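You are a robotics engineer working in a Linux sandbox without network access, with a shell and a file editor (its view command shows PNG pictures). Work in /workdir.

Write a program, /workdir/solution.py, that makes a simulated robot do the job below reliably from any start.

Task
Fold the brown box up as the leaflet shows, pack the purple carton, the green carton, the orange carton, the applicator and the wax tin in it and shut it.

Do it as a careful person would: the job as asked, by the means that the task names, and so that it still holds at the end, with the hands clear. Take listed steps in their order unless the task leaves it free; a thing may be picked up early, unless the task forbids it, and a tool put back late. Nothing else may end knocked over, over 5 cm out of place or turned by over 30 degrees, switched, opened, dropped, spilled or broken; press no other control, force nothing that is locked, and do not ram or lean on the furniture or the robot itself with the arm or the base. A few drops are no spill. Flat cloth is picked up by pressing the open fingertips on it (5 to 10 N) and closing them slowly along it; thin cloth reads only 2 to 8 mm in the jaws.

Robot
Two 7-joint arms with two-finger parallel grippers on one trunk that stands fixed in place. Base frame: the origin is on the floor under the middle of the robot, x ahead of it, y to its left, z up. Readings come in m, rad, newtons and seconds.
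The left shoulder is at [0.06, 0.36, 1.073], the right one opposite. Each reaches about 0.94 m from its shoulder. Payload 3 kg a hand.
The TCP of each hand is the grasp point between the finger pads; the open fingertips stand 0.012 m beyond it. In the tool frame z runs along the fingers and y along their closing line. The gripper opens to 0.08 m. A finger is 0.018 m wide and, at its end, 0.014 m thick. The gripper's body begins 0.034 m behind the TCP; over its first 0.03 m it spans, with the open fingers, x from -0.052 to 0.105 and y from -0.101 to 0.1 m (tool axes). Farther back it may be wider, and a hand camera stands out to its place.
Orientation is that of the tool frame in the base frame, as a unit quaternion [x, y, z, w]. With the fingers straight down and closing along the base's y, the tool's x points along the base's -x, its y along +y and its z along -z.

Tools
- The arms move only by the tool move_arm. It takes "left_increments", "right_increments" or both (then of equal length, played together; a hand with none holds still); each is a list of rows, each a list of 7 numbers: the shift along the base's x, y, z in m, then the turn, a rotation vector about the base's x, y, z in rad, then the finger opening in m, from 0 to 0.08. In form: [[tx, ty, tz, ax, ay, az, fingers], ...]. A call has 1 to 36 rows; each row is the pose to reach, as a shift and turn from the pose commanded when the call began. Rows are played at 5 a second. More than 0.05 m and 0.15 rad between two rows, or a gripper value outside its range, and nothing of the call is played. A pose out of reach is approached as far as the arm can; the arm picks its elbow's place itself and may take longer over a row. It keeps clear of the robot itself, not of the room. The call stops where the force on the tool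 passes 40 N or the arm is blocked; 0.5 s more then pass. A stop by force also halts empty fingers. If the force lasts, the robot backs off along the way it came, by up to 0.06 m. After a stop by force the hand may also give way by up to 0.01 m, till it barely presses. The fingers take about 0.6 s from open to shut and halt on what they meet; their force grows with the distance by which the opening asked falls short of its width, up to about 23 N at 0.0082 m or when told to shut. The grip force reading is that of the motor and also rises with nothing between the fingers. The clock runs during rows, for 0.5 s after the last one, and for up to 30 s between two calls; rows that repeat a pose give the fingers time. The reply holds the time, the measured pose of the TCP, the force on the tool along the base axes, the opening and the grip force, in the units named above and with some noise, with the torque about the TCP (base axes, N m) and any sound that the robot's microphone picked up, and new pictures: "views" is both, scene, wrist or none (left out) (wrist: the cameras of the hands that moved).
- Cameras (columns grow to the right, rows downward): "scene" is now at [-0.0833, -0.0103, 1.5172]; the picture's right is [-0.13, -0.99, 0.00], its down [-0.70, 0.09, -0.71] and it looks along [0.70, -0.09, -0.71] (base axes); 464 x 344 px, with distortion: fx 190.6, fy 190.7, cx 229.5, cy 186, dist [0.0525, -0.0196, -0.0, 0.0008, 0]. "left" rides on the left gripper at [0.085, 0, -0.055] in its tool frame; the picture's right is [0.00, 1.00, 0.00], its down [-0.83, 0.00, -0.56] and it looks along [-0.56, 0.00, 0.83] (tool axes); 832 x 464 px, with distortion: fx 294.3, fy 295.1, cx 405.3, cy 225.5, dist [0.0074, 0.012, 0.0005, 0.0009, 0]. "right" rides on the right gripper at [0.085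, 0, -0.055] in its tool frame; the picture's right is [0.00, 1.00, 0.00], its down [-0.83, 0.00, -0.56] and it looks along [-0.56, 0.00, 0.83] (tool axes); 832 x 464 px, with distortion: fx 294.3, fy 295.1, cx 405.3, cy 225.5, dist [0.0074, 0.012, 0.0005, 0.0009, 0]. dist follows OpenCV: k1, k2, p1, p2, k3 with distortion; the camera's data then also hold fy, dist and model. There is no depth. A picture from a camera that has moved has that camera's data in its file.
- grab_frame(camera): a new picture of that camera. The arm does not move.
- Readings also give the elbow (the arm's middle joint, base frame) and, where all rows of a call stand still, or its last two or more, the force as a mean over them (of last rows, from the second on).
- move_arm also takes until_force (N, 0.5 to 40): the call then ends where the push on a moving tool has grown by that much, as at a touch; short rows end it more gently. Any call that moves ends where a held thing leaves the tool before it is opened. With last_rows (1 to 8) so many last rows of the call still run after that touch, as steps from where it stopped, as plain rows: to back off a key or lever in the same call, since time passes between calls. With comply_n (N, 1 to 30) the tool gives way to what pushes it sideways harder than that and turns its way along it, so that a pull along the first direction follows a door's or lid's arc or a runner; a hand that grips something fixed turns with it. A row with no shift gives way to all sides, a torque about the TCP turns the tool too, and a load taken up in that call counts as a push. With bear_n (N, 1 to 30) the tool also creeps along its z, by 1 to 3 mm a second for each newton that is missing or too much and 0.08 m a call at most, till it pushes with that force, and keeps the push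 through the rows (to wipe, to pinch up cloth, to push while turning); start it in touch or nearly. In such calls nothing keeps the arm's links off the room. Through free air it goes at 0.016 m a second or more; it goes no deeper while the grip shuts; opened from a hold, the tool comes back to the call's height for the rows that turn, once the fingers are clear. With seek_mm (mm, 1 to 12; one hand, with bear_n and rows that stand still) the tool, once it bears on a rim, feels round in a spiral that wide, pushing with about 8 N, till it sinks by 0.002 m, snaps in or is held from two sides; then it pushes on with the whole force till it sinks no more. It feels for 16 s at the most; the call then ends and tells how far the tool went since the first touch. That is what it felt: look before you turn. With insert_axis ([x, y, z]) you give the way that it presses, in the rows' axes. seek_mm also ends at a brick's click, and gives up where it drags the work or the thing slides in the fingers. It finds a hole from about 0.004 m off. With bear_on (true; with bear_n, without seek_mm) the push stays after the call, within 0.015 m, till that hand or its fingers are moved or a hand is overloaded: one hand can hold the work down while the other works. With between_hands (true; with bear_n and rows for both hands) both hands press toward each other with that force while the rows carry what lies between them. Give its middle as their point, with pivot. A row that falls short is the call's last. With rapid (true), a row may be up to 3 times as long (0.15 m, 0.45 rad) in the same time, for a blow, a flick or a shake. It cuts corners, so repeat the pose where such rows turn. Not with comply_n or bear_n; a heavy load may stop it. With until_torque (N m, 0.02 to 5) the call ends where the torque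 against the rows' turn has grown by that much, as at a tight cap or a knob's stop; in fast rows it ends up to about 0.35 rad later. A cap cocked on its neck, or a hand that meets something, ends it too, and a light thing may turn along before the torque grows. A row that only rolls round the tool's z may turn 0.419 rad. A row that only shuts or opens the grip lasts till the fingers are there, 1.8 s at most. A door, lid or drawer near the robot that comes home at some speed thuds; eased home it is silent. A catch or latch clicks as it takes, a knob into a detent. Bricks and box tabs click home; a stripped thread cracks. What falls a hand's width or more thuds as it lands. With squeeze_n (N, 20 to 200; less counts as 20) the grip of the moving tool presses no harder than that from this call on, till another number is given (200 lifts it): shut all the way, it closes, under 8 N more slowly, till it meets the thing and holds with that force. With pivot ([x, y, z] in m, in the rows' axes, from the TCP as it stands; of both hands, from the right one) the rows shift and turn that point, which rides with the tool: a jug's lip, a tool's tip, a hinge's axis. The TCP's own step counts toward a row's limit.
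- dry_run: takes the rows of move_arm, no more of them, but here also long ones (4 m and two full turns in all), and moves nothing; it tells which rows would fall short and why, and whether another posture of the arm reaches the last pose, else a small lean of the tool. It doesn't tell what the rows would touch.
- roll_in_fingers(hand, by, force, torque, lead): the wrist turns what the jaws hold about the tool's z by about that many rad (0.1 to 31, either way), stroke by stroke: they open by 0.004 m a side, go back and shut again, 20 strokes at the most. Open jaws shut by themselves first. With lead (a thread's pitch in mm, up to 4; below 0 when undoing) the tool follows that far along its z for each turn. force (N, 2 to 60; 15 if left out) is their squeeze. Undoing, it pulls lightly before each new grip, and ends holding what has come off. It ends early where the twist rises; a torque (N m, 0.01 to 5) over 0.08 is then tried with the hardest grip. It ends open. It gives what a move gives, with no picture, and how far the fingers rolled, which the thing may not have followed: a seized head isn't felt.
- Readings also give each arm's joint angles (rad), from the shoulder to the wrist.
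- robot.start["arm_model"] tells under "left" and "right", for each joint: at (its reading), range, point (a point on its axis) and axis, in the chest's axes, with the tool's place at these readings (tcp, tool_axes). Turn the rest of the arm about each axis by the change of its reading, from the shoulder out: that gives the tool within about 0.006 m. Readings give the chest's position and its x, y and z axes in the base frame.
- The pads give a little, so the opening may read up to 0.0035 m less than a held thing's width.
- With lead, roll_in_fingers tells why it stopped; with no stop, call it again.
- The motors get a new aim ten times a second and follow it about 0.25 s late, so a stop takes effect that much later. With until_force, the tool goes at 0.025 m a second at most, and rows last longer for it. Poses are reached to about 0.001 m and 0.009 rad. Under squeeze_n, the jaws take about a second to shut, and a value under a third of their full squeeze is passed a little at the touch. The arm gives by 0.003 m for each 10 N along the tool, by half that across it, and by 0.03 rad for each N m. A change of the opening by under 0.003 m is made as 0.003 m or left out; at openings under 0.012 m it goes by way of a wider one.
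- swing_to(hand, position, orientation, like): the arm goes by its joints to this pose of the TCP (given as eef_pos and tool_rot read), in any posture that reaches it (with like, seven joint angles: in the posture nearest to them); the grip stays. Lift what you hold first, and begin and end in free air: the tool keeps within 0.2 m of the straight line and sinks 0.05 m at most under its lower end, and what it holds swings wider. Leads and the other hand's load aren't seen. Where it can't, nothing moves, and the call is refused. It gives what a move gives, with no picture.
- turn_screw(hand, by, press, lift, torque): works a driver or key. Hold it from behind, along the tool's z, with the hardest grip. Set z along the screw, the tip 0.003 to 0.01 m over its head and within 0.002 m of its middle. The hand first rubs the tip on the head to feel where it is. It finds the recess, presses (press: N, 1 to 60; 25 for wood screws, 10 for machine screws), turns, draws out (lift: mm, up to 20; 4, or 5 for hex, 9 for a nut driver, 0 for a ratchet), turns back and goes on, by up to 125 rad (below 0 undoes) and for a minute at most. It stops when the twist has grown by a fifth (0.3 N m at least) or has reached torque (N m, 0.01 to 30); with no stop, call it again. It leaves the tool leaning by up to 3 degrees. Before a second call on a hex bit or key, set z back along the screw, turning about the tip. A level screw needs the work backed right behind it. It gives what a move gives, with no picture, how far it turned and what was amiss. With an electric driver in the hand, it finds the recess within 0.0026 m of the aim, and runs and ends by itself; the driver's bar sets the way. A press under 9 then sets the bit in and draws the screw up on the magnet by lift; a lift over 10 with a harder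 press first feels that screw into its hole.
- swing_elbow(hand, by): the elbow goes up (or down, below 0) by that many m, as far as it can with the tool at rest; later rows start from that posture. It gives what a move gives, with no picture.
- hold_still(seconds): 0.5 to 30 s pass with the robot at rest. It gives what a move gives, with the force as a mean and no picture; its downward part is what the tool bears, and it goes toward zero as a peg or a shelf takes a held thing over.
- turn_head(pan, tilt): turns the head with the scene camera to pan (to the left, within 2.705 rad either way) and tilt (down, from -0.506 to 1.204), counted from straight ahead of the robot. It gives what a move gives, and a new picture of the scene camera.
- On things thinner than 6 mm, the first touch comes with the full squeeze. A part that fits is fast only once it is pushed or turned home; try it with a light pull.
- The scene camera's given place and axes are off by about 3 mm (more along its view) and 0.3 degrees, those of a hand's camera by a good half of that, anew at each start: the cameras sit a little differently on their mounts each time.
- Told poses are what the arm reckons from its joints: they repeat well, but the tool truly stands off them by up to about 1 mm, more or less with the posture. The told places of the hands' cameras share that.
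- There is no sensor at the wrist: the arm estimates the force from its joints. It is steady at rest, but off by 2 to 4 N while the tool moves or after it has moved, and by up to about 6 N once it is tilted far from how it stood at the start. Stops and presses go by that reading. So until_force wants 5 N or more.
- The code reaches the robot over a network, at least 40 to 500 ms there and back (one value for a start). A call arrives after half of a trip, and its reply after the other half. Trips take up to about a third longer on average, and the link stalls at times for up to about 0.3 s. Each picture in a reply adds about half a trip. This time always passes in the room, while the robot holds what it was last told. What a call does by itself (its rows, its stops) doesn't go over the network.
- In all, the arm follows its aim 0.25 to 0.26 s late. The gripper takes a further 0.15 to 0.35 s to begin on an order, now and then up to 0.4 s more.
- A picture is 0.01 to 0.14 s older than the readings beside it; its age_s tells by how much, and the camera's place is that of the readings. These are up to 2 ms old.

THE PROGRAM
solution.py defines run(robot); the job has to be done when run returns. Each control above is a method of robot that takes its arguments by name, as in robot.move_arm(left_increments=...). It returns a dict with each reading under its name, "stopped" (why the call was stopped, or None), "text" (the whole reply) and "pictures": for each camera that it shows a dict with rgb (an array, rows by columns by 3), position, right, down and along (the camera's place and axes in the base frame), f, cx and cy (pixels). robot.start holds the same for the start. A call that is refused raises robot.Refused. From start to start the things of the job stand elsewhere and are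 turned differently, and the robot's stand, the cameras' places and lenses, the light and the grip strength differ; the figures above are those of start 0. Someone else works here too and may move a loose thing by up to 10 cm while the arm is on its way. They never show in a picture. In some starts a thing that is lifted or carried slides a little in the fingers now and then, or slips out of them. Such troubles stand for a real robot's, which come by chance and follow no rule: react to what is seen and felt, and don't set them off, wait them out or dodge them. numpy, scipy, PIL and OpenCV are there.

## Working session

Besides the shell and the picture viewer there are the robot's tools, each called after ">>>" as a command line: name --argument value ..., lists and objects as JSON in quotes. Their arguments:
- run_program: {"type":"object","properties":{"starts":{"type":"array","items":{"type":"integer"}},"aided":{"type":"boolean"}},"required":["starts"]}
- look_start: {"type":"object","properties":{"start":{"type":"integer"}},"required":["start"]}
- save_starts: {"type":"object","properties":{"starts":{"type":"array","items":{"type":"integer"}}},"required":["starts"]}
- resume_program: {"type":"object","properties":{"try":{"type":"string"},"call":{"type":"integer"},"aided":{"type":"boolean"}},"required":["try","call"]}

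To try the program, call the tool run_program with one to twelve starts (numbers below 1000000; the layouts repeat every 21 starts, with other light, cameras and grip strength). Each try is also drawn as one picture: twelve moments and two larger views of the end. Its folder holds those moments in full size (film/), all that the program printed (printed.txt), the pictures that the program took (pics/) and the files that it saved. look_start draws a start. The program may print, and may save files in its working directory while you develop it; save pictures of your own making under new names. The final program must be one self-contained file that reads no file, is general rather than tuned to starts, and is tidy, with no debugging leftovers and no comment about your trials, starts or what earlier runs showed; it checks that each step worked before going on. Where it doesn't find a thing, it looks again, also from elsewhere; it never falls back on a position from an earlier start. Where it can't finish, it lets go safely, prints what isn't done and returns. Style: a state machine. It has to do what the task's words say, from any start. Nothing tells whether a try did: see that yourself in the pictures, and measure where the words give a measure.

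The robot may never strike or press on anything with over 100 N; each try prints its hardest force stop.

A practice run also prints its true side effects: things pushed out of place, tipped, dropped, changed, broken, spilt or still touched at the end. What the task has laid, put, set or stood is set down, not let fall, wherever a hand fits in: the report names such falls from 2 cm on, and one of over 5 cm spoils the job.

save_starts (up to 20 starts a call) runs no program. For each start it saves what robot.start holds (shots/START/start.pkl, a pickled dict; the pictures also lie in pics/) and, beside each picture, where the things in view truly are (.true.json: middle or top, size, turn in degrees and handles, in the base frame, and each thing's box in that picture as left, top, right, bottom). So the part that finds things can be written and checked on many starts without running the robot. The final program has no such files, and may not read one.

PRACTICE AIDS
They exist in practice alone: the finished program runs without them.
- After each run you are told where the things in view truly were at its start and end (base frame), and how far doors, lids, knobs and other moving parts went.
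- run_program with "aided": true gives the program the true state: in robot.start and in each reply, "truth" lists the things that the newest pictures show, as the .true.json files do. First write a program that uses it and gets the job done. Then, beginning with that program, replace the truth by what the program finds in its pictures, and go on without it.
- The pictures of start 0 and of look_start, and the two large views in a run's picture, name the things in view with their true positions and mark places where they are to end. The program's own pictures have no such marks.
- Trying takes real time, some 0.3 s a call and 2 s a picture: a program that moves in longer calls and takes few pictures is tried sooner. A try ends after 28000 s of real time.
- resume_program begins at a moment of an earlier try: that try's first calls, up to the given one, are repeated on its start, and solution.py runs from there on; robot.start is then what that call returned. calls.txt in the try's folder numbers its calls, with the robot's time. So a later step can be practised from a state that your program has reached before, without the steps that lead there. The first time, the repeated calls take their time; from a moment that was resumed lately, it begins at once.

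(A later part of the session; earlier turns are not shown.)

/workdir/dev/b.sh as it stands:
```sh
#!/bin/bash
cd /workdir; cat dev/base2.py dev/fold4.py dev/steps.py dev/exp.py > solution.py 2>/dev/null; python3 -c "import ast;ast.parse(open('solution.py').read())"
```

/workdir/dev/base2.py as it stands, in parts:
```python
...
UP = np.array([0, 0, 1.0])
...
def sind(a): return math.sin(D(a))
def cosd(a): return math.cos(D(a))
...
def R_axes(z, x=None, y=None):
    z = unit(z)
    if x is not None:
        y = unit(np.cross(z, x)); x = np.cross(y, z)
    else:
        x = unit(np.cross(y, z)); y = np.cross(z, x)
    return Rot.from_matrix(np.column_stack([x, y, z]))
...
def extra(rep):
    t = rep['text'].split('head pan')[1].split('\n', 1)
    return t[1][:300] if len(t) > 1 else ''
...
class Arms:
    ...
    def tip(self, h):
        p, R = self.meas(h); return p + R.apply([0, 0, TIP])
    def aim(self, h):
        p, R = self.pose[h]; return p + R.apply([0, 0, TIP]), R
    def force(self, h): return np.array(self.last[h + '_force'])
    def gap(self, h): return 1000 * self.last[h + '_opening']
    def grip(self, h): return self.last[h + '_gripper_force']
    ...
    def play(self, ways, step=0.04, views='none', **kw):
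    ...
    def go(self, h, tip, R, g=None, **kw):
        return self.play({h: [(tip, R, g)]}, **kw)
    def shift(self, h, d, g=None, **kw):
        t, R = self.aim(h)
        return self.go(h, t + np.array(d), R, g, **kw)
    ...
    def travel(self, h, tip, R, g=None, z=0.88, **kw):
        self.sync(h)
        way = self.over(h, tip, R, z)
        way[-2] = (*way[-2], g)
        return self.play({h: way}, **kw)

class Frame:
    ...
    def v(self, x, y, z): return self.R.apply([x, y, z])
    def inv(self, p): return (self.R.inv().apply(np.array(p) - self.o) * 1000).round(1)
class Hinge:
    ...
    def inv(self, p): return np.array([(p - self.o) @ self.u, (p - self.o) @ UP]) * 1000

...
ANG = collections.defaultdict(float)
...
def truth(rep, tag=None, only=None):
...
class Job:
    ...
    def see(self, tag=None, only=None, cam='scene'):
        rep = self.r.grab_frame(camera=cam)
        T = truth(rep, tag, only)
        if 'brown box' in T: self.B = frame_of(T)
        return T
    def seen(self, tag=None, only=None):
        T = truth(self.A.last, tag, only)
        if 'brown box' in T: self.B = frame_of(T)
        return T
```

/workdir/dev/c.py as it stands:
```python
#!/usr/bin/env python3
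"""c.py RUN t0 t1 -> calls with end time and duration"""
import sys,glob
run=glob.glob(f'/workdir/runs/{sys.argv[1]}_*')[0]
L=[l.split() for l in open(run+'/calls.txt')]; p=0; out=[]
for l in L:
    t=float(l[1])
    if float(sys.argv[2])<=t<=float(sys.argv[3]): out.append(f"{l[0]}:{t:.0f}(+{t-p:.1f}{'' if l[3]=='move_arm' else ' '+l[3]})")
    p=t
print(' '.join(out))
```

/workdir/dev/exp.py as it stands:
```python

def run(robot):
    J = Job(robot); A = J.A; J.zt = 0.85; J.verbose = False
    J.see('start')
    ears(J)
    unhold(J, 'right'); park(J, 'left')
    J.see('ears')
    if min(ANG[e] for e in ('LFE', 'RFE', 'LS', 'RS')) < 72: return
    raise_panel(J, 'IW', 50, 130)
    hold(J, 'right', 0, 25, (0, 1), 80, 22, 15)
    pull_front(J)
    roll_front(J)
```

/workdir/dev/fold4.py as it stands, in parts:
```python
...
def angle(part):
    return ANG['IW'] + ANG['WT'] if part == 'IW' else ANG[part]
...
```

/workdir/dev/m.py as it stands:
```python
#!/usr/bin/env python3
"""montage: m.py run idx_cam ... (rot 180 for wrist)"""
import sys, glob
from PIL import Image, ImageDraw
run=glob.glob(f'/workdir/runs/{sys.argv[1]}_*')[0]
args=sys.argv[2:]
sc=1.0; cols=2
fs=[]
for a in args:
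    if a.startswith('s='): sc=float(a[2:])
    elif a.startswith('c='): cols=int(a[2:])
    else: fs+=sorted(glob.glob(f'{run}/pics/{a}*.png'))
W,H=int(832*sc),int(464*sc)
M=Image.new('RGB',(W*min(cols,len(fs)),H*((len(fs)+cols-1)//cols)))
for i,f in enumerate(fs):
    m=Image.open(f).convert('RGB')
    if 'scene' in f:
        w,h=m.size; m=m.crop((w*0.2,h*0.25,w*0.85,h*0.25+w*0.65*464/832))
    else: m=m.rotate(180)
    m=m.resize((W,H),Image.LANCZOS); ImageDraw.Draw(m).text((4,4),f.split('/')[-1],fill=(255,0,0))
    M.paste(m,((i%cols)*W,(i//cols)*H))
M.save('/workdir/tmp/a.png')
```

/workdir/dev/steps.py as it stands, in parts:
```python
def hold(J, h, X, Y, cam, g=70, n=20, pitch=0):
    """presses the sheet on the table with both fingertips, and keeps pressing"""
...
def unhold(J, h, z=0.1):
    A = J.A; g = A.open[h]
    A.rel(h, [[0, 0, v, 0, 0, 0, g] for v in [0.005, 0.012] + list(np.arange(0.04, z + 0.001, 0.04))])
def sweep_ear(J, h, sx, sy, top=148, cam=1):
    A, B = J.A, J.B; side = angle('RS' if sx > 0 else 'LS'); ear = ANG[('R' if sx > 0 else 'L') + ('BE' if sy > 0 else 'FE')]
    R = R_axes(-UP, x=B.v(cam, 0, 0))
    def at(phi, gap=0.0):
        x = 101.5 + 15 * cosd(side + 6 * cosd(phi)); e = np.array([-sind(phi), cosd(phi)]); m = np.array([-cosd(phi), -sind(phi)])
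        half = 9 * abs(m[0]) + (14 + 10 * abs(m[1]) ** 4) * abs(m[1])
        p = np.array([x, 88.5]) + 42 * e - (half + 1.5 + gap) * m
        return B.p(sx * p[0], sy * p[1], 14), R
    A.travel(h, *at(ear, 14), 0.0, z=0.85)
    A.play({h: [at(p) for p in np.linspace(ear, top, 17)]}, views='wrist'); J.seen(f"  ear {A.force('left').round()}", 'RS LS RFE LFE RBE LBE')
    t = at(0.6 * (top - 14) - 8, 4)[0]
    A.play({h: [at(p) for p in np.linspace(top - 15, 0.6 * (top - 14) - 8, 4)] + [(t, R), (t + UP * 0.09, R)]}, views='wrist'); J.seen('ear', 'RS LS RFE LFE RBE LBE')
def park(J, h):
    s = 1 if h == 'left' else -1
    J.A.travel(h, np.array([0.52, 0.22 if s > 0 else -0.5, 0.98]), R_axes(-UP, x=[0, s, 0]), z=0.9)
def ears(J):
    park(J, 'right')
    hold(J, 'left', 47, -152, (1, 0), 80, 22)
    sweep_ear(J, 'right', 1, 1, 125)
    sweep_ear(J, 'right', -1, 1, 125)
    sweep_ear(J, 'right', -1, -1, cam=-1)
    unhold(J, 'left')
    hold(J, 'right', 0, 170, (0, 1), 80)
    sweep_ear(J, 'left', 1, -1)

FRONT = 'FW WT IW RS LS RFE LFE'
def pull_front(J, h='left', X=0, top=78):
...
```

View /workdir/runs/041_start0/film.png

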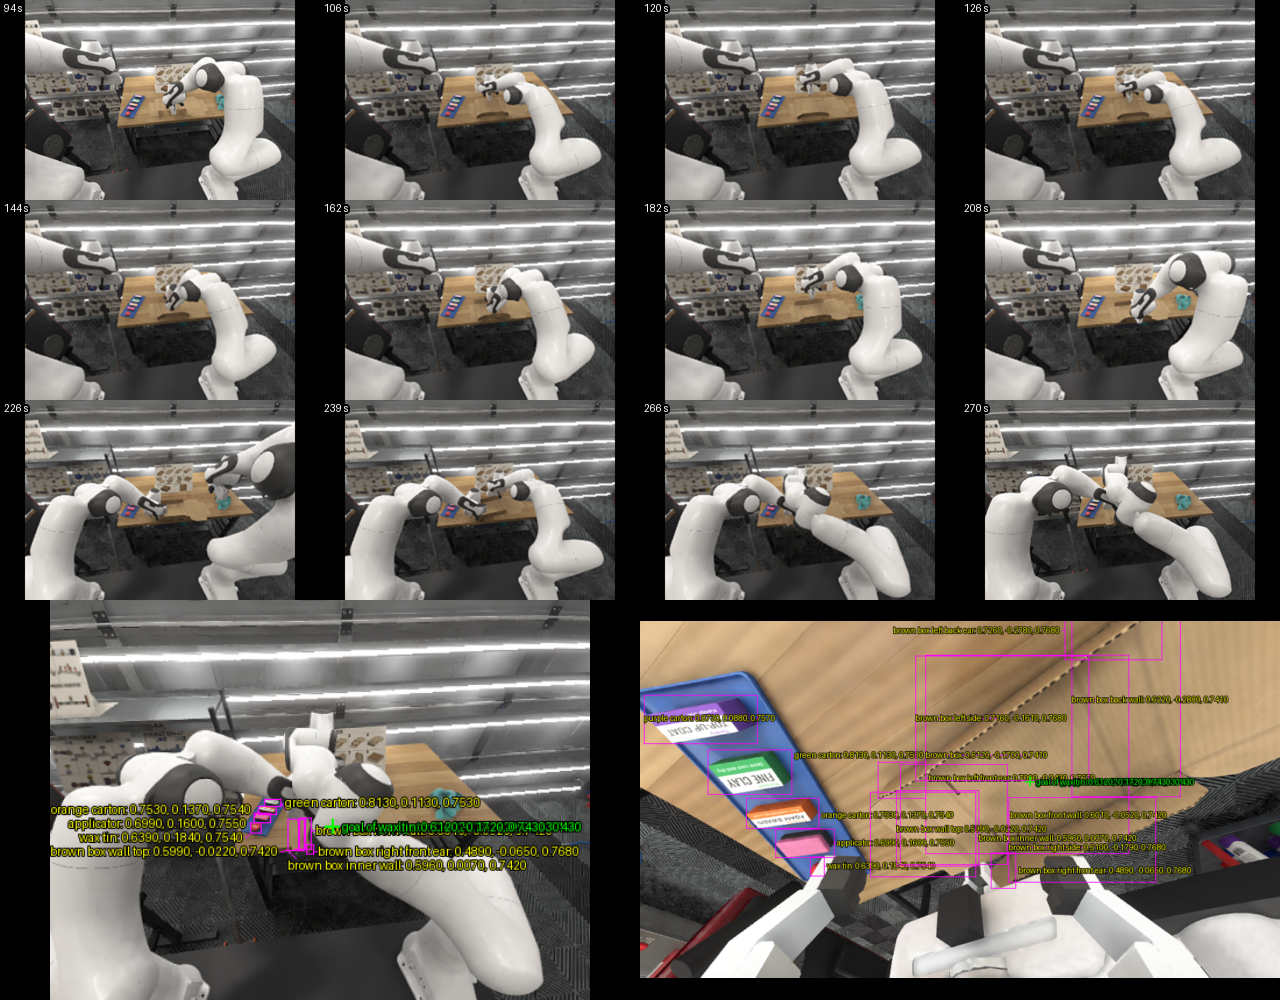

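```bash
cd /workdir && python3 dev/m.py 041 119_right 120_scene 128_right 129_right s=0.9 c=2
```

```text
(no output)
```

View /workdir/tmp/a.png

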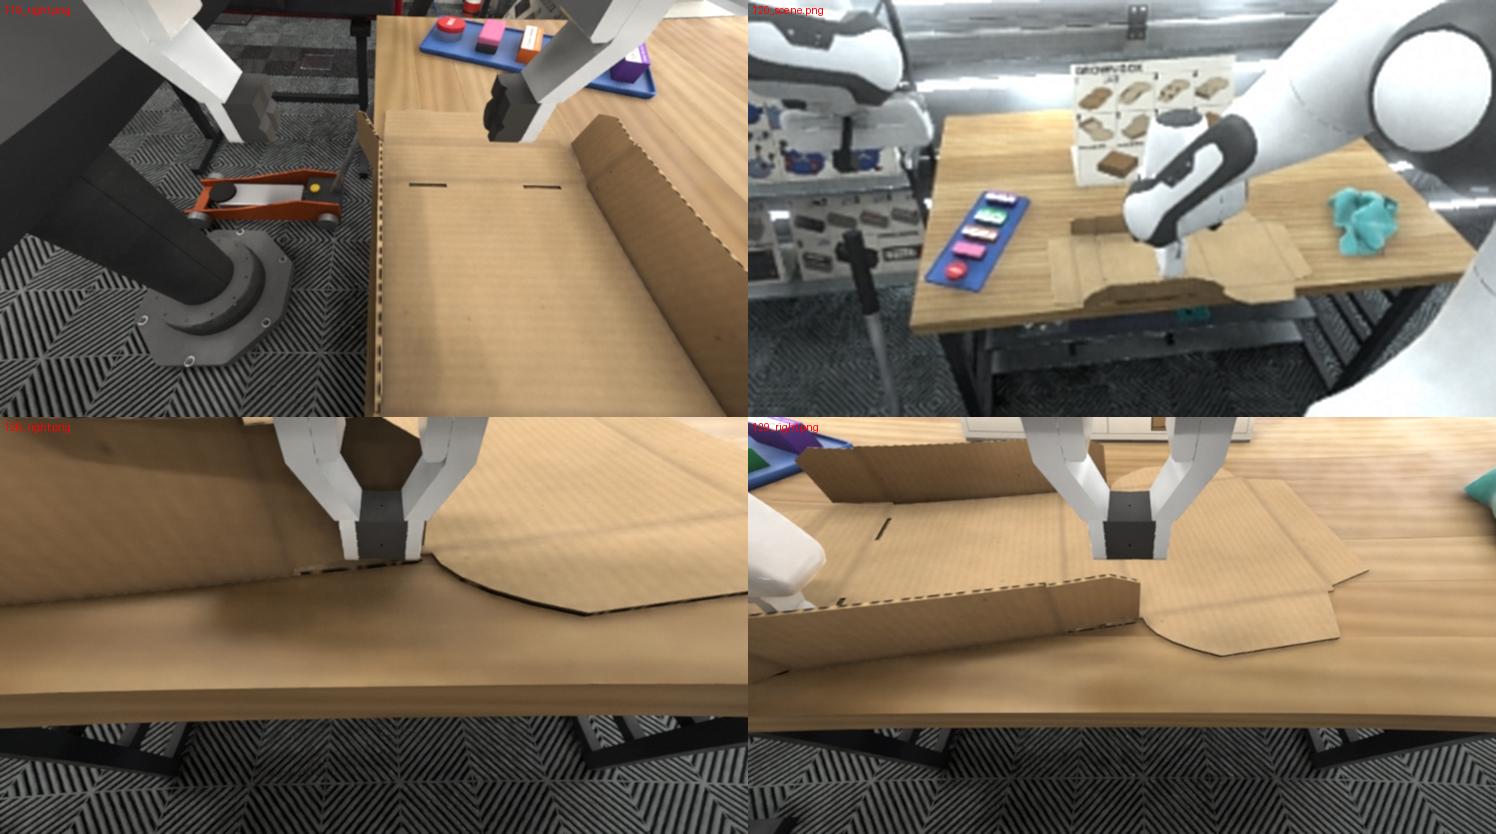

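```bash
cd /workdir
python3 - <<'EOF'
import re
s=open('dev/steps.py').read()
a=s.index('def sweep_ear'); b=s.index('def park')
s=s[:a]+'''def sweep_ear(J, h, sx, sy, top=148, cam=1):
    """the outer finger folds the ear while the inner one keeps the side wall from tipping"""
    A, B = J.A, J.B; side = angle('RS' if sx > 0 else 'LS')
    def pose(centre, turn, z=16):
        return B.p(sx * centre[0], sy * centre[1], z), R_axes(-UP, x=B.v(cam * cosd(turn), -cam * sx * sy * sind(turn), 0))
    def backed(turn, x):
        return pose(np.array([x, 38]) + 47 * np.array([sind(turn), cosd(turn)]), turn)
    def at(phi, gap=0.0):
        e = np.array([-sind(phi), cosd(phi)]); m = np.array([-cosd(phi), -sind(phi)])
        x = 101.5 + 20 * cosd(side + 6 * cosd(phi))
        p = np.array([x, 88.5]) + 42 * e - (9 * abs(m[0]) + 7 * abs(m[1]) + 1.5 + gap) * m
        return pose(p - [0, 47], 0)
    if not A.travel(h, *backed(42, 85), 0.08, z=0.85): return False
    way = [backed(t, 85 + 8 * min(1, (42 - t) / 25)) for t in np.linspace(42, -8, 14)]
    ok = A.play({h: way + [at(p) for p in np.linspace(52, top, 13)]}, views='wrist'); J.seen(f"  ear {A.force('left').round()}", 'RS LS RFE LFE RBE LBE')
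    t, R = at(0.6 * (top - 14) - 8, 4)
    A.play({h: [at(p) for p in np.linspace(top - 15, 0.6 * (top - 14) - 8, 4)] + [(t, R), (t + UP * 0.09, R)]}, views='wrist'); J.seen('ear', 'RS LS RFE LFE RBE LBE')
    return ok
'''+s[b:]
a=s.index('def ears'); b=s.index('FRONT =')
s=s[:a]+'''def ears(J):
    park(J, 'right')
    hold(J, 'left', 65, -155, (1, 0), 66, 18)
    if not (sweep_ear(J, 'right', 1, 1, 125) and sweep_ear(J, 'right', -1, 1, 125) and sweep_ear(J, 'right', -1, -1, cam=-1)): return False
    unhold(J, 'left')
    hold(J, 'right', 0, 170, (0, 1), 80, 18)
    return sweep_ear(J, 'left', 1, -1)

'''+s[b:]
open('dev/steps.py','w').write(s)
e=open('dev/exp.py').read().replace("    ears(J)\n","    if not ears(J): return\n")
open('dev/exp.py','w').write(e)
EOF
dev/b.sh
```

```text
(no output)
```

>>> resume_program --try "040_start0" --call 89 --aided true

```text
start 0: the program ran to its end; ended at 430 s after 77 calls; force stops 0; side effects: none; picture: runs/042_start0/film.png
truly, at the start (base frame, m): brown box middle [0.702, -0.223, 0.741], turned 176.0 degrees; purple carton middle [0.873, 0.088, 0.757], turned 68.0 degrees; brown box inside top [0.702, -0.224, 0.743], turned 176.0 degrees; green carton middle [0.813, 0.113, 0.753], turned 68.0 degrees; orange carton middle [0.753, 0.137, 0.754], turned 68.0 degrees; applicator middle [0.699, 0.16, 0.755], turned 68.0 degrees; wax tin middle [0.639, 0.184, 0.754], turned 68.0 degrees; brown box right side middle [0.574, -0.214, 0.741], turned to 0.0 degrees (shut 90.0, open 0.0); brown box right front ear middle [0.583, -0.096, 0.741], turned to -0.0 degrees (shut 90.0, open 0.0); brown box right back ear middle [0.566, -0.331, 0.741], turned to 0.0 degrees (shut 90.0, open 0.0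); brown box front wall middle [0.711, -0.105, 0.741], turned to -0.0 degrees (shut 90.0, open 0.0); brown box back wall middle [0.694, -0.341, 0.741], turned to -0.0 degrees (shut 90.0, open 0.0); blue goods tray middle [0.757, 0.136, 0.744], turned 68.0 degrees; brown box wall top middle [0.713, -0.075, 0.741], turned to -0.0 degrees (shut 90.0, open 0.0); brown box right lid wing middle [0.568, -0.448, 0.741], turned to 0.0 degrees (shut 90.0, open 0.0); brown box inner wall middle [0.715, -0.046, 0.741], turned to -0.0 degrees (shut 90.0, open 0.0)
truly, at the end (base frame, m): brown box middle [0.627, -0.258, 0.742], turned -180.0 degrees; purple carton middle [0.873, 0.088, 0.757], turned 68.0 degrees; brown box inside top [0.627, -0.26, 0.743], turned -180.0 degrees; green carton middle [0.813, 0.113, 0.753], turned 68.0 degrees; orange carton middle [0.753, 0.137, 0.754], turned 68.0 degrees; applicator middle [0.699, 0.16, 0.755], turned 68.0 degrees; wax tin middle [0.639, 0.184, 0.754], turned 68.0 degrees; brown box inner wall middle [0.626, -0.151, 0.806], turned to 69.0 degrees (shut 90.0, open 0.0); brown box wall top middle [0.626, -0.132, 0.786], turned to 20.5 degrees (shut 90.0, open 0.0); brown box front wall middle [0.626, -0.15, 0.762], turned to 50.7 degrees (shut 90.0, open 0.0); brown box left front ear middle [0.702, -0.166, 0.771], turned to 81.9 degrees (shut 90.0, open 0.0); brown box right front ear middle [0.553, -0.168, 0.769], turned to 85.1 degrees (shut 90.0, open 0.0); brown box left side middle [0.731, -0.258, 0.768], turned to 83.3 degrees (shut 90.0, open 0.0); brown box right side middle [0.524, -0.259, 0.768], turned to 87.3 degrees (shut 90.0, open 0.0); brown box left back ear middle [0.705, -0.359, 0.771], turned to 64.5 degrees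 (shut 90.0, open 0.0); brown box right back ear middle [0.548, -0.365, 0.769], turned to 52.4 degrees (shut 90.0, open 0.0)
truly, parts that move: brown box right side turns from 90 (shut) to 0 (open) degrees: 0 at the start, 0 to 88.6 on the way, 87.3 at the end; brown box right front ear turns from 90 (shut) to 0 (open) degrees: -0 at the start, -22.6 to 149.8 on the way, 85.1 at the end; brown box right back ear turns from 90 (shut) to 0 (open) degrees: 0 at the start, -22.8 to 105.5 on the way, 52.4 at the end; brown box front wall turns from 90 (shut) to 0 (open) degrees: -0 at the start, -0.2 to 90.7 on the way, 50.7 at the end; brown box back wall turns from 90 (shut) to 0 (open) degrees: -0 at the start, -0.2 to 0.1 on the way, -0 at the end; brown box wall top turns from 90 (shut) to 0 (open) degrees: -0 at the start, -1.1 to 42.9 on the way, 20.5 at the end; brown box right lid wing turns from 90 (shut) to 0 (open) degrees: 0 at the start, 0 to 0.2 on the way, 0.2 at the end; brown box inner wall turns from 90 (shut) to 0 (open) degrees: -0 at the start, -0 to 124.1 on the way, 69 at the end
23 RS=85 (0.63, -0.219, 180.0, 0) t=240
  ear [ 1.  4. 18.] LBE=128 LFE=-7 LS=82 RFE=-23 RS=85 (0.63, -0.219, 180.0, 0) t=249
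ear LBE=65 LFE=-7 LS=80 RFE=-23 RS=85 (0.63, -0.219, 180.0, 0) t=251
  ear [ 2.  4. 17.] LBE=65 LFE=150 LS=80 RFE=-23 RS=85 (0.63, -0.219, 180.0, 0) t=264
ear LBE=65 LFE=77 LS=80 RFE=-23 RS=85 (0.63, -0.219, 180.0, 0) t=267
  hold right 16 [ 1. -1. 19.] [  0.1 170.    3.2]
  ear [2. 0. 1.] LBE=65 RBE=53 RFE=150 RS=87 (0.629, -0.219, 180.0, 0) t=287
ear LBE=65 RBE=53 RFE=77 RS=86 (0.629, -0.219, 180.0, 0) t=289
ears LBE=65 LS=80 RBE=53 RS=86 (0.629, -0.219, 180.0, 0) t=0
  l1 IW th 32 psi 29.2 a -2.7 zB 29.3 F 3,21 g 41.3 gf 8
rel FW=-0 IW=4 WT=0 (0.629, -0.227, 180.0, 0) t=326
  l2 IW d=37 n=2 plan 59 th 59 psi 32.2 a -38.0 zB 45.3 F 2,22 g 67.8 gf 5
rel FW=-0 IW=12 WT=8 (0.628, -0.234, -180.0, 0) t=345
  l2 IW d=39 n=14 plan 74 th 77 psi 31.4 a -39.9 zB 40.8 F 1,23 g 60.5 gf 2
rel FW=-0 IW=24 WT=9 (0.627, -0.241, -180.0, 0) t=362
  l2 IW d=43 n=22 plan 130 th 142 psi 28.4 a -42.4 zB 18.7 F 1,19 g 22.1 gf 1
rel FW=-0 IW=60 WT=12 (0.627, -0.25, -180.0, 0) t=378
  hold right 21 [ 0. -2. 23.] [ 0.5 25.9  5.3]
  gap 2.7
  pull [ 1.  3. -2.] FW=75 IW=9 LFE=85 LS=77 RFE=86 RS=81 WT=7 (0.627, -0.25, -180.0, 0) t=400
pull FW=35 IW=31 LFE=77 LS=77 RS=81 WT=8 (0.627, -0.25, -180.0, 0) t=404
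  roll [-0.  2. -1.] g 49.7 gf 0 FW=65 IW=62 LFE=82 LS=77 RFE=84 RS=80 WT=16 (0.626, -0.25, -180.0, 0) t=411
  roll [0. 4. 4.] g 42.9 gf 2 FW=89 IW=64 LFE=92 LS=77 RFE=89 RS=80 WT=15 (0.626, -0.25, -180.0, 0) t=414
  roll [-7. -4. 24.] g 34.3 gf 12 FW=87 IW=89 LFE=94 LS=79 RFE=89 RS=80 WT=10 (0.626, -0.256, -180.0, 0) t=422
  roll [-4. -4. 34.] g 32.7 gf 20 FW=91 IW=97 LFE=98 LS=82 RFE=92 RS=80 WT=8 (0.628, -0.253, -180.0, 0) t=423
  roll [ 4. -1.  8.] g 18.9 gf 15 FW=90 IW=124 LFE=90 LS=86 RFE=90 RS=86 WT=33 (0.627, -0.25, -180.0, 0) t=424
  roll [3. 4. 7.] g 14.0 gf 19 FW=90 IW=124 LFE=90 LS=87 RFE=90 RS=87 WT=43 (0.627, -0.251, -180.0, 0) t=426
['stopped', 'text', 'time_s', 'left_eef_pos', 'left_tool_rot', 'left_force', 'left_ft_torque', 'left_opening', 'left_gripper_force', 'left_joint angles', 'left_elbow', 'right_eef_pos', 'right_tool_rot', 'right_force', 'right_ft_torque', 'right_opening', 'right_gripper_force', 'right_joint angles', 'right_elbow', "left joints allow a turn about the tool's z of", 'chest position', 'chest axes', 'head pan, tilt', 'truth', 'pictures'] 
roll FW=51 IW=69 LFE=82 LS=83 RFE=85 RS=87 WT=20 (0.627, -0.258, -180.0, 0) t=429
```

```bash
cd /workdir
python3 dev/c.py 042 378 431; ls runs/042_start0/pics | grep png | tail -14
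```

```text
146:378(+3.1) 147:383(+4.7) 148:384(+1.4) 149:387(+2.4) 150:388(+1.3) 151:394(+5.6) 152:395(+1.6) 153:400(+4.5) 154:401(+1.8) 155:404(+2.3) 156:406(+2.2) 157:411(+5.5) 158:414(+2.5) 159:416(+1.8) 160:419(+3.3) 161:422(+2.6) 162:423(+1.5) 163:424(+1.3) 164:426(+1.7) 165:428(+2.0) 166:429(+1.3)
171_right.png
177_right.png
179_right.png
184_right.png
186_right.png
194_left.png
196_left.png
198_left.png
200_left.png
203_left.png
204_left.png
205_left.png
206_left.png
208_left.png
```

```bash
cd /workdir && python3 dev/m.py 042 198_left 200_left 203_left 204_left 205_left 206_left s=0.9 c=2
```

```text
(no output)
```

View /workdir/tmp/a.png

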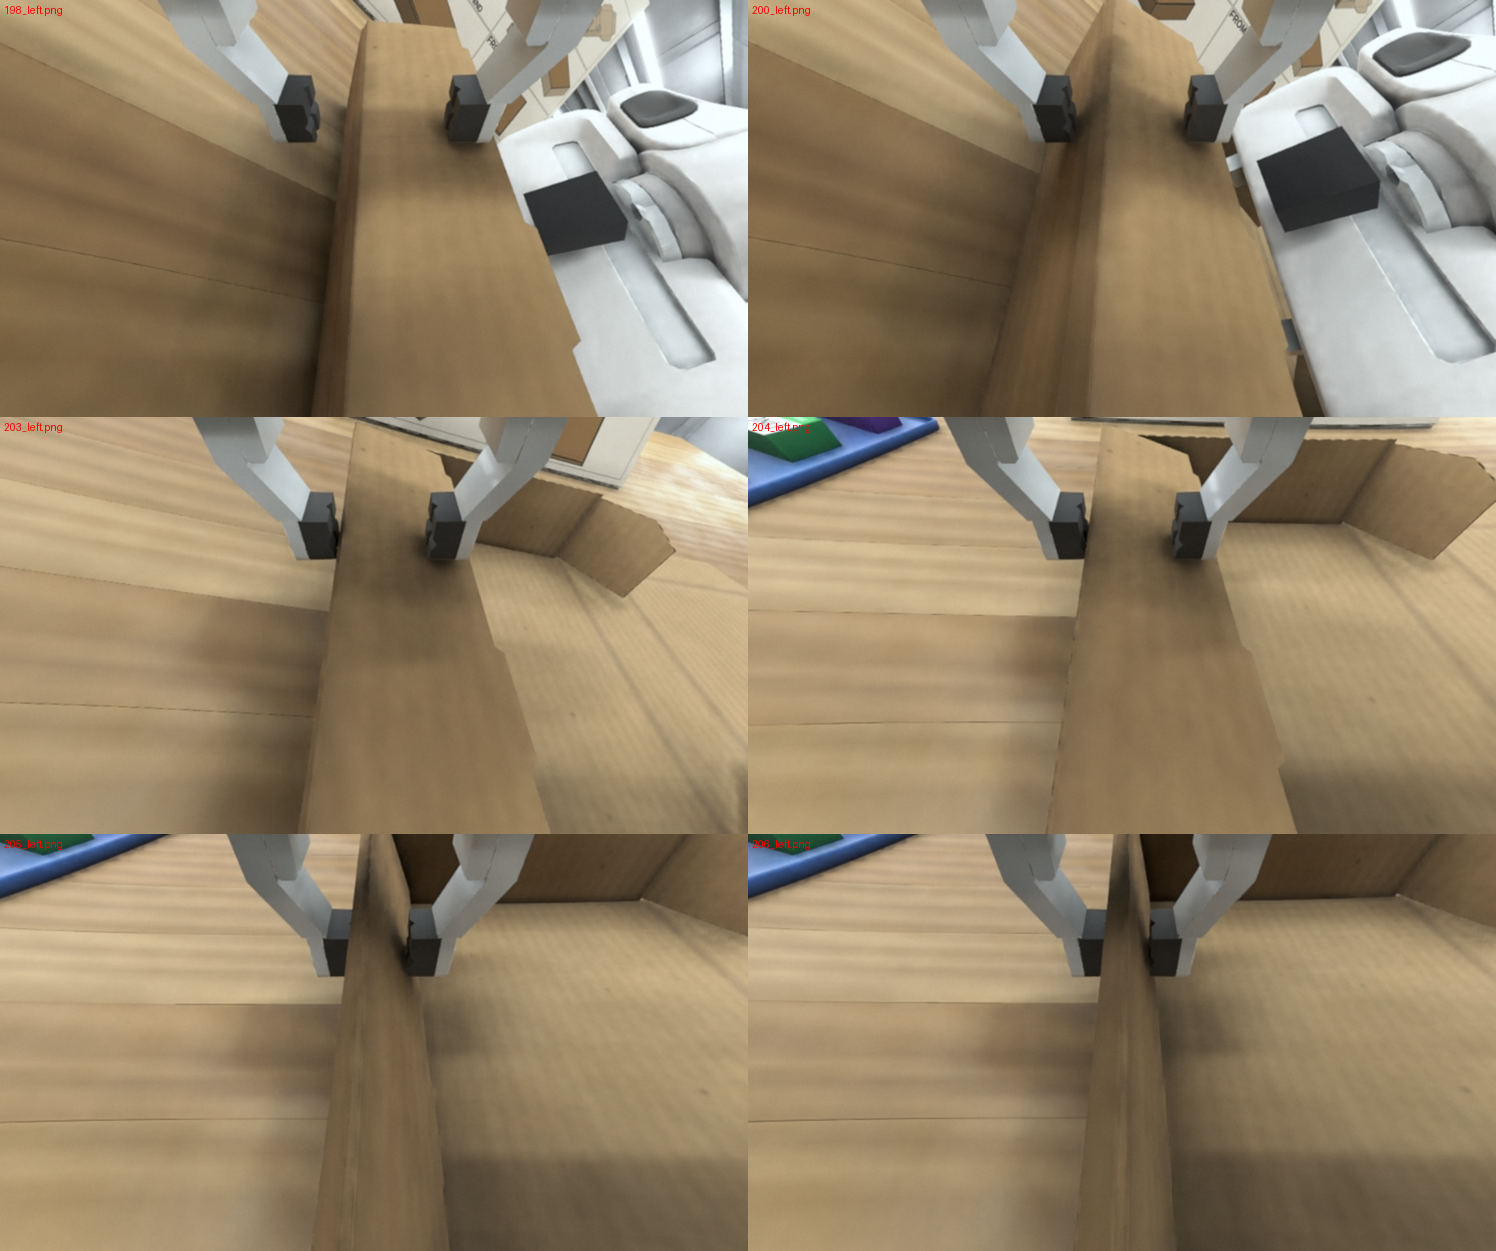

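```bash
cd /workdir && cat > dev/exp.py <<'EOF'

def run(robot):
    J = Job(robot); A = J.A; J.zt = 0.85; J.verbose = False
    h = 'left'; A.open[h] = 0.0
    J.see('start', FRONT, cam='left')
    def rep(tag):
        J.seen(f'  {tag} {J.B.inv(A.tip(h))} {A.force(h).round()} g {A.gap(h):.1f} gf {A.grip(h):.0f} {extra(A.last)}', 'FW WT IW')
    for i in range(7):
        A.shift(h, -UP * 0.003, 0.0, step=0.001, views='wrist'); rep(i)
        if A.force(h)[2] > 30: break
    A.shift(h, [0, 0, 0], 0.04); A.shift(h, UP * 0.12, views='wrist'); J.seen('roll', FRONT)
EOF
dev/b.sh
```

```text
(no output)
```

>>> resume_program --try "042_start0" --call 164 --aided true

```text
start 0: the program ran to its end; ended at 442 s after 10 calls; force stops 0; side effects: none; picture: runs/043_start0/film.png
truly, at the start (base frame, m): brown box middle [0.702, -0.223, 0.741], turned 176.0 degrees; purple carton middle [0.873, 0.088, 0.757], turned 68.0 degrees; brown box inside top [0.702, -0.224, 0.743], turned 176.0 degrees; green carton middle [0.813, 0.113, 0.753], turned 68.0 degrees; orange carton middle [0.753, 0.137, 0.754], turned 68.0 degrees; applicator middle [0.699, 0.16, 0.755], turned 68.0 degrees; wax tin middle [0.639, 0.184, 0.754], turned 68.0 degrees; brown box right side middle [0.574, -0.214, 0.741], turned to 0.0 degrees (shut 90.0, open 0.0); brown box right front ear middle [0.583, -0.096, 0.741], turned to -0.0 degrees (shut 90.0, open 0.0); brown box right back ear middle [0.566, -0.331, 0.741], turned to 0.0 degrees (shut 90.0, open 0.0); brown box front wall middle [0.711, -0.105, 0.741], turned to -0.0 degrees (shut 90.0, open 0.0); brown box back wall middle [0.694, -0.341, 0.741], turned to -0.0 degrees (shut 90.0, open 0.0); blue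 goods tray middle [0.757, 0.136, 0.744], turned 68.0 degrees; brown box wall top middle [0.713, -0.075, 0.741], turned to -0.0 degrees (shut 90.0, open 0.0); brown box right lid wing middle [0.568, -0.448, 0.741], turned to 0.0 degrees (shut 90.0, open 0.0); brown box inner wall middle [0.715, -0.046, 0.741], turned to -0.0 degrees (shut 90.0, open 0.0)
truly, at the end (base frame, m): brown box middle [0.626, -0.25, 0.77], turned -180.0 degrees; purple carton middle [0.873, 0.088, 0.757], turned 68.0 degrees; brown box inside top [0.626, -0.252, 0.772], turned -180.0 degrees; green carton middle [0.813, 0.113, 0.753], turned 68.0 degrees; orange carton middle [0.753, 0.137, 0.754], turned 68.0 degrees; applicator middle [0.699, 0.16, 0.755], turned 68.0 degrees; wax tin middle [0.639, 0.184, 0.754], turned 68.0 degrees; brown box inner wall middle [0.626, -0.165, 0.841], turned to 73.7 degrees (shut 90.0, open 0.0); brown box wall top middle [0.625, -0.139, 0.835], turned to 33.6 degrees (shut 90.0, open 0.0); brown box front wall middle [0.625, -0.149, 0.808], turned to 58.5 degrees (shut 90.0, open 0.0); brown box left front ear middle [0.701, -0.164, 0.812], turned to 84.4 degrees (shut 90.0, open 0.0); brown box right front ear middle [0.552, -0.165, 0.81], turned to 86.5 degrees (shut 90.0, open 0.0); brown box left side middle [0.73, -0.253, 0.797], turned to 84.4 degrees (shut 90.0, open 0.0); brown box right side middle [0.523, -0.254, 0.797], turned to 87.9 degrees (shut 90.0, open 0.0); brown box left back ear middle [0.704, -0.354, 0.785], turned to 64.2 degrees (shut 90.0, open 0.0); brown box right back ear middle [0.547, -0.359, 0.783], turned to 52.2 degrees (shut 90.0, open 0.0)
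truly, parts that move: brown box right side turns from 90 (shut) to 0 (open) degrees: 0 at the start, 0 to 88.6 on the way, 87.9 at the end; brown box right front ear turns from 90 (shut) to 0 (open) degrees: -0 at the start, -22.6 to 149.8 on the way, 86.5 at the end; brown box right back ear turns from 90 (shut) to 0 (open) degrees: 0 at the start, -22.8 to 105.5 on the way, 52.2 at the end; brown box front wall turns from 90 (shut) to 0 (open) degrees: -0 at the start, -0.2 to 90.7 on the way, 58.5 at the end; brown box back wall turns from 90 (shut) to 0 (open) degrees: -0 at the start, -0.4 to 0.1 on the way, -0 at the end; brown box wall top turns from 90 (shut) to 0 (open) degrees: -0 at the start, -1.1 to 60.3 on the way, 33.6 at the end; brown box right lid wing turns from 90 (shut) to 0 (open) degrees: 0 at the start, 0 to 0.2 on the way, 0.2 at the end; brown box inner wall turns from 90 (shut) to 0 (open) degrees: -0 at the start, -0 to 124.1 on the way, 73.7 at the end
start FW=90 IW=124 LFE=90 LS=87 RFE=90 RS=87 WT=45 (0.627, -0.252, -180.0, 0) t=0
  0 [ -1.5 -86.2  26.2] [2. 4. 8.] g 8.9 gf 23  FW=91 IW=123 WT=56 (0.628, -0.254, -180.0, 0) t=429
  1 [ -0.7 -87.7  25.9] [ 4.  2. 11.] g 8.9 gf 23  FW=90 IW=121 WT=58 (0.628, -0.255, -180.0, 0) t=430
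  2 [ -0.7 -88.7  25.8] [ 1.  6. 17.] g 8.9 gf 23  FW=90 IW=120 WT=59 (0.628, -0.255, -180.0, 0) t=432
  3 [ -0.7 -88.7  25.7] [-2.  8. 22.] g 8.9 gf 23  FW=90 IW=120 WT=60 (0.628, -0.255, -180.0, 0) t=433
  4 [ -1.2 -87.9  25.7] [-5. 10. 27.] g 8.9 gf 23  FW=90 IW=120 WT=60 (0.628, -0.255, -180.0, 0) t=435
  5 [ -1.4 -87.6  25.1] [-4. 10. 29.] g 8.9 gf 22  FW=90 IW=119 WT=60 (0.628, -0.255, -180.0, 0) t=436
  6 [ -2.  -86.9  17.7] [ 1.  2. 24.] g 8.9 gf 23  FW=90 IW=119 WT=60 (0.628, -0.256, -180.0, 0) t=438
  short left 0.0116 0.013 
  short left 0.016 0.016 
roll FW=72 IW=79 LFE=88 LS=86 RFE=88 RS=88 WT=35 (0.625, -0.239, -180.0, 14) t=441
```

```bash
cd /workdir && python3 dev/c.py 043 426 433; cat > dev/exp.py <<'EOF'

def run(robot):
    J = Job(robot); A = J.A; J.zt = 0.85; J.verbose = False
    h = 'left'; A.open[h] = 0.0
    J.see('start', FRONT, cam='left')
    def rep(tag):
        J.seen(f'  {tag} {J.B.inv(A.tip(h))} {A.force(h).round()} g {A.gap(h):.1f} gf {A.grip(h):.0f} {extra(A.last)}', 'FW WT IW')
    R = A.aim(h)[1]
    A.go(h, J.B.p(0, -88.5, 24), R, 0.013, step=0.003, views='wrist'); rep('open')
    A.go(h, J.B.p(0, -88.5, 15), R, 0.013, step=0.003, views='wrist'); rep('down')
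    A.shift(h, [0, 0, 0], 0.0085, views='wrist'); rep('shut')
    for i in range(7):
        A.shift(h, -UP * 0.003, step=0.001, views='wrist'); rep(i)
        if A.force(h)[2] > 30: break
    A.shift(h, UP * 0.008, step=0.004)
    A.shift(h, [0, 0, 0], 0.04, views='wrist'); J.seen('roll', FRONT)
EOF
dev/b.sh
```

```text
164:426(+1.7) 165:426(+0.4 grab_frame) 166:429(+2.1) 167:430(+1.5) 168:432(+1.5)
```

>>> resume_program --try "042_start0" --call 164 --aided true

```text
start 0: the program ran to its end; ended at 444 s after 12 calls; force stops 0; side effects: care box inner is still touched; care box roll is still touched; picture: runs/044_start0/film.png
truly, at the start (base frame, m): brown box middle [0.702, -0.223, 0.741], turned 176.0 degrees; purple carton middle [0.873, 0.088, 0.757], turned 68.0 degrees; brown box inside top [0.702, -0.224, 0.743], turned 176.0 degrees; green carton middle [0.813, 0.113, 0.753], turned 68.0 degrees; orange carton middle [0.753, 0.137, 0.754], turned 68.0 degrees; applicator middle [0.699, 0.16, 0.755], turned 68.0 degrees; wax tin middle [0.639, 0.184, 0.754], turned 68.0 degrees; brown box right side middle [0.574, -0.214, 0.741], turned to 0.0 degrees (shut 90.0, open 0.0); brown box right front ear middle [0.583, -0.096, 0.741], turned to -0.0 degrees (shut 90.0, open 0.0); brown box right back ear middle [0.566, -0.331, 0.741], turned to 0.0 degrees (shut 90.0, open 0.0); brown box front wall middle [0.711, -0.105, 0.741], turned to -0.0 degrees (shut 90.0, open 0.0); brown box back wall middle [0.694, -0.341, 0.741], turned to -0.0 degrees (shut 90.0, open 0.0); blue goods tray middle [0.757, 0.136, 0.744], turned 68.0 degrees; brown box wall top middle [0.713, -0.075, 0.741], turned to -0.0 degrees (shut 90.0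, open 0.0); brown box right lid wing middle [0.568, -0.448, 0.741], turned to 0.0 degrees (shut 90.0, open 0.0); brown box inner wall middle [0.715, -0.046, 0.741], turned to -0.0 degrees (shut 90.0, open 0.0)
truly, at the end (base frame, m): brown box middle [0.627, -0.248, 0.742], turned -180.0 degrees; purple carton middle [0.873, 0.088, 0.757], turned 68.0 degrees; brown box inside top [0.627, -0.249, 0.743], turned -180.0 degrees; green carton middle [0.813, 0.113, 0.753], turned 68.0 degrees; orange carton middle [0.753, 0.137, 0.754], turned 68.0 degrees; wax tin middle [0.639, 0.184, 0.754], turned 68.0 degrees; brown box front wall middle [0.627, -0.155, 0.768], turned to 88.5 degrees (shut 90.0, open 0.0); brown box inner wall middle [0.627, -0.171, 0.775], turned to 104.3 degrees (shut 90.0, open 0.0); brown box wall top middle [0.627, -0.157, 0.797], turned to 52.3 degrees (shut 90.0, open 0.0); brown box right front ear middle [0.554, -0.159, 0.769], turned to 89.5 degrees (shut 90.0, open 0.0); brown box left side middle [0.73, -0.247, 0.768], turned to 87.9 degrees (shut 90.0, open 0.0); brown box right side middle [0.525, -0.248, 0.768], turned to 88.2 degrees (shut 90.0, open 0.0); brown box left back ear middle [0.703, -0.348, 0.769], turned to 64.4 degrees (shut 90.0, open 0.0); brown box back wall middle [0.627, -0.366, 0.742], turned to -0.0 degrees (shut 90.0, open 0.0); brown box right back ear middle [0.548, -0.354, 0.769], turned to 52.3 degrees (shut 90.0, open 0.0); brown box right lid wing middle [0.51, -0.483, 0.742], turned to 0.1 degrees (shut 90.0, open 0.0)
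truly, parts that move: brown box right side turns from 90 (shut) to 0 (open) degrees: 0 at the start, 0 to 88.2 on the way, 88.2 at the end; brown box right front ear turns from 90 (shut) to 0 (open) degrees: -0 at the start, -0 to 90 on the way, 89.5 at the end; brown box right back ear turns from 90 (shut) to 0 (open) degrees: 0 at the start, 0 to 52.4 on the way, 52.3 at the end; brown box front wall turns from 90 (shut) to 0 (open) degrees: -0 at the start, -0 to 90.5 on the way, 88.5 at the end; brown box back wall turns from 90 (shut) to 0 (open) degrees: -0 at the start, -0.5 to -0 on the way, -0 at the end; brown box wall top turns from 90 (shut) to 0 (open) degrees: -0 at the start, -0 to 66.6 on the way, 52.3 at the end; brown box right lid wing turns from 90 (shut) to 0 (open) degrees: 0 at the start, 0 to 0.1 on the way, 0.1 at the end; brown box inner wall turns from 90 (shut) to 0 (open) degrees: -0 at the start, -0 to 124.3 on the way, 104.3 at the end
start FW=90 IW=124 LS=87 RFE=90 RS=87 WT=45 (0.627, -0.252, -180.0, 0) t=0
  open [  1.5 -88.3  20.9] [2. 2. 3.] g 16.5 gf 10  FW=90 IW=124 WT=42 (0.626, -0.248, -180.0, 0) t=428
  down [  0.8 -86.7  15.2] [ 3. -1.  8.] g 14.3 gf 4  FW=90 IW=123 WT=49 (0.626, -0.247, -180.0, 0) t=430
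  shut [  1.  -87.1  13.6] [3. 1. 5.] g 11.1 gf 7  FW=90 IW=122 WT=54 (0.626, -0.247, -180.0, 0) t=431
  0 [  1.  -87.2  12.9] [-0.  3. 10.] g 10.5 gf 6  FW=90 IW=121 WT=56 (0.626, -0.247, -180.0, 0) t=433
  1 [  0.7 -87.   12.8] [-1.  4. 14.] g 10.8 gf 6  FW=90 IW=120 WT=57 (0.626, -0.247, -180.0, 0) t=434
  2 [ -0.1 -86.5  12.8] [-3.  7. 20.] g 10.8 gf 7  FW=90 IW=120 WT=57 (0.626, -0.248, -180.0, 0) t=436
  3 [ -1.1 -86.5  12.4] [-2.  5. 22.] g 10.8 gf 6  FW=90 IW=119 WT=58 (0.627, -0.249, -180.0, 0) t=438
  4 [ -0.4 -87.4  12.2] [-2.  6. 26.] g 10.8 gf 6  FW=90 IW=118 WT=60 (0.627, -0.249, -180.0, 0) t=439
  5 [ -0.2 -86.8  11.7] [-5.  9. 31.] g 11.6 gf 8  FW=90 IW=112 WT=65 (0.627, -0.249, -180.0, 0) t=440
  short left 0.0086 0.013 
roll FW=88 IW=104 LS=88 RFE=90 RS=88 WT=52 (0.627, -0.248, -180.0, 0) t=444
```

```bash
cd /workdir && python3 - <<'EOF'
e=open('dev/exp.py').read()
e=e.replace("A.shift(h, [0, 0, 0], 0.0085, views='wrist'); rep('shut')","A.go(h, J.B.p(0, -88.5, 11), R, 0.013, step=0.002); A.shift(h, [0, 0, 0], 0.0, views='wrist'); rep('shut')")
open('dev/exp.py','w').write(e)
EOF
dev/b.sh
```

```text
(no output)
```

>>> resume_program --try "042_start0" --call 164 --aided true

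```text
start 0: the program ran to its end; ended at 444 s after 11 calls; force stops 0; side effects: care box inner is still touched; care box roll is still touched; picture: runs/045_start0/film.png
truly, at the start (base frame, m): brown box middle [0.702, -0.223, 0.741], turned 176.0 degrees; purple carton middle [0.873, 0.088, 0.757], turned 68.0 degrees; brown box inside top [0.702, -0.224, 0.743], turned 176.0 degrees; green carton middle [0.813, 0.113, 0.753], turned 68.0 degrees; orange carton middle [0.753, 0.137, 0.754], turned 68.0 degrees; applicator middle [0.699, 0.16, 0.755], turned 68.0 degrees; wax tin middle [0.639, 0.184, 0.754], turned 68.0 degrees; brown box right side middle [0.574, -0.214, 0.741], turned to 0.0 degrees (shut 90.0, open 0.0); brown box right front ear middle [0.583, -0.096, 0.741], turned to -0.0 degrees (shut 90.0, open 0.0); brown box right back ear middle [0.566, -0.331, 0.741], turned to 0.0 degrees (shut 90.0, open 0.0); brown box front wall middle [0.711, -0.105, 0.741], turned to -0.0 degrees (shut 90.0, open 0.0); brown box back wall middle [0.694, -0.341, 0.741], turned to -0.0 degrees (shut 90.0, open 0.0); blue goods tray middle [0.757, 0.136, 0.744], turned 68.0 degrees; brown box wall top middle [0.713, -0.075, 0.741], turned to -0.0 degrees (shut 90.0, open 0.0); brown box right lid wing middle [0.568, -0.448, 0.741], turned to 0.0 degrees (shut 90.0, open 0.0); brown box inner wall middle [0.715, -0.046, 0.741], turned to -0.0 degrees (shut 90.0, open 0.0)
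truly, at the end (base frame, m): brown box middle [0.627, -0.245, 0.741], turned -180.0 degrees; purple carton middle [0.873, 0.088, 0.757], turned 68.0 degrees; brown box inside top [0.627, -0.246, 0.743], turned -180.0 degrees; green carton middle [0.813, 0.113, 0.753], turned 68.0 degrees; orange carton middle [0.753, 0.137, 0.754], turned 68.0 degrees; wax tin middle [0.639, 0.184, 0.754], turned 68.0 degrees; brown box front wall middle [0.627, -0.152, 0.768], turned to 88.6 degrees (shut 90.0, open 0.0); brown box inner wall middle [0.627, -0.168, 0.776], turned to 106.2 degrees (shut 90.0, open 0.0); brown box wall top middle [0.627, -0.154, 0.797], turned to 48.9 degrees (shut 90.0, open 0.0); brown box right front ear middle [0.553, -0.156, 0.769], turned to 89.5 degrees (shut 90.0, open 0.0); brown box left side middle [0.73, -0.244, 0.768], turned to 87.5 degrees (shut 90.0, open 0.0); brown box right side middle [0.524, -0.245, 0.768], turned to 88.0 degrees (shut 90.0, open 0.0); brown box left back ear middle [0.704, -0.345, 0.769], turned to 64.4 degrees (shut 90.0, open 0.0); brown box back wall middle [0.627, -0.363, 0.741], turned to -0.0 degrees (shut 90.0, open 0.0); brown box right back ear middle [0.548, -0.351, 0.769], turned to 52.3 degrees (shut 90.0, open 0.0); brown box right lid wing middle [0.51, -0.48, 0.742], turned to 0.1 degrees (shut 90.0, open 0.0)
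truly, parts that move: brown box right side turns from 90 (shut) to 0 (open) degrees: 0 at the start, 0 to 88 on the way, 88 at the end; brown box right front ear turns from 90 (shut) to 0 (open) degrees: -0 at the start, -0 to 90 on the way, 89.5 at the end; brown box right back ear turns from 90 (shut) to 0 (open) degrees: 0 at the start, 0 to 52.4 on the way, 52.3 at the end; brown box front wall turns from 90 (shut) to 0 (open) degrees: -0 at the start, -0 to 90.5 on the way, 88.6 at the end; brown box back wall turns from 90 (shut) to 0 (open) degrees: -0 at the start, -0.2 to -0 on the way, -0 at the end; brown box wall top turns from 90 (shut) to 0 (open) degrees: -0 at the start, -0 to 60.9 on the way, 48.9 at the end; brown box right lid wing turns from 90 (shut) to 0 (open) degrees: 0 at the start, 0 to 0.1 on the way, 0.1 at the end; brown box inner wall turns from 90 (shut) to 0 (open) degrees: -0 at the start, -0 to 124.2 on the way, 106.2 at the end
start FW=90 IW=124 LS=87 RFE=90 RS=87 WT=45 (0.627, -0.252, -180.0, 0) t=0
  open [  1.2 -88.6  20.8] [2. 2. 3.] g 16.5 gf 10  FW=90 IW=124 WT=42 (0.626, -0.248, -180.0, 0) t=428
  down [  0.6 -86.9  15.3] [3. 0. 9.] g 14.6 gf 5  FW=90 IW=123 WT=48 (0.626, -0.247, -180.0, 0) t=430
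  shut [  0.1 -88.2  12.5] [ 2.  2. 11.] g 9.2 gf 17  FW=90 IW=122 WT=57 (0.627, -0.247, -180.0, 0) t=433
  0 [  0.9 -87.9  12.3] [-1.  4. 15.] g 8.9 gf 16  FW=90 IW=120 WT=59 (0.627, -0.247, -180.0, 0) t=435
  1 [  0.7 -87.7  12.3] [-3.  6. 20.] g 8.9 gf 16  FW=90 IW=120 WT=60 (0.627, -0.248, -180.0, 0) t=436
  2 [  0.6 -88.3  12.5] [-3.  8. 25.] g 8.9 gf 17  FW=90 IW=119 WT=60 (0.627, -0.248, -180.0, 0) t=438
  3 [  0.3 -87.9  12.2] [-4. 10. 30.] g 8.9 gf 17  FW=90 IW=119 WT=61 (0.627, -0.248, -180.0, 0) t=439
roll FW=89 IW=106 LS=88 RFE=90 RS=88 WT=49 (0.627, -0.245, -180.0, 0) t=444
```

```bash
cd /workdir && python3 dev/c.py 045 426 445; cat > dev/exp.py <<'EOF'

def run(robot):
    J = Job(robot); A = J.A; J.zt = 0.85; J.verbose = False
    h = 'left'; A.open[h] = 0.0
    J.see('start', FRONT, cam='left'); B = J.B
    def rep(tag):
        truth(A.last)
        print(f'  {tag} {J.B.inv(A.tip(h))} {A.force(h).round()} g {A.gap(h):.1f} gf {A.grip(h):.0f} {extra(A.last)}', [ANG[k] for k in ('FW', 'WT', 'IW', 'RS', 'LS')])
    A.travel('right', B.p(-20, 75, 25), R_axes(-UP * cosd(12) + B.v(0, -1, 0) * sind(12), x=B.v(0, 1, 0)), 0.08, z=0.87, views='wrist')
    A.shift('right', [0, 0, 0], views='wrist')
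    for i in range(5):
        ok = A.shift(h, -UP * 0.0035, step=0.001, views='wrist'); rep(i)
        robot.grab_frame(camera='right')
        if not ok: break
EOF
dev/b.sh
```

```text
164:426(+1.7) 165:426(+0.4 grab_frame) 166:428(+1.8) 167:430(+1.8) 168:432(+1.5) 169:433(+1.7) 170:435(+1.6) 171:436(+1.5) 172:438(+1.5) 173:439(+1.5) 174:441(+1.3) 175:444(+2.9)
```

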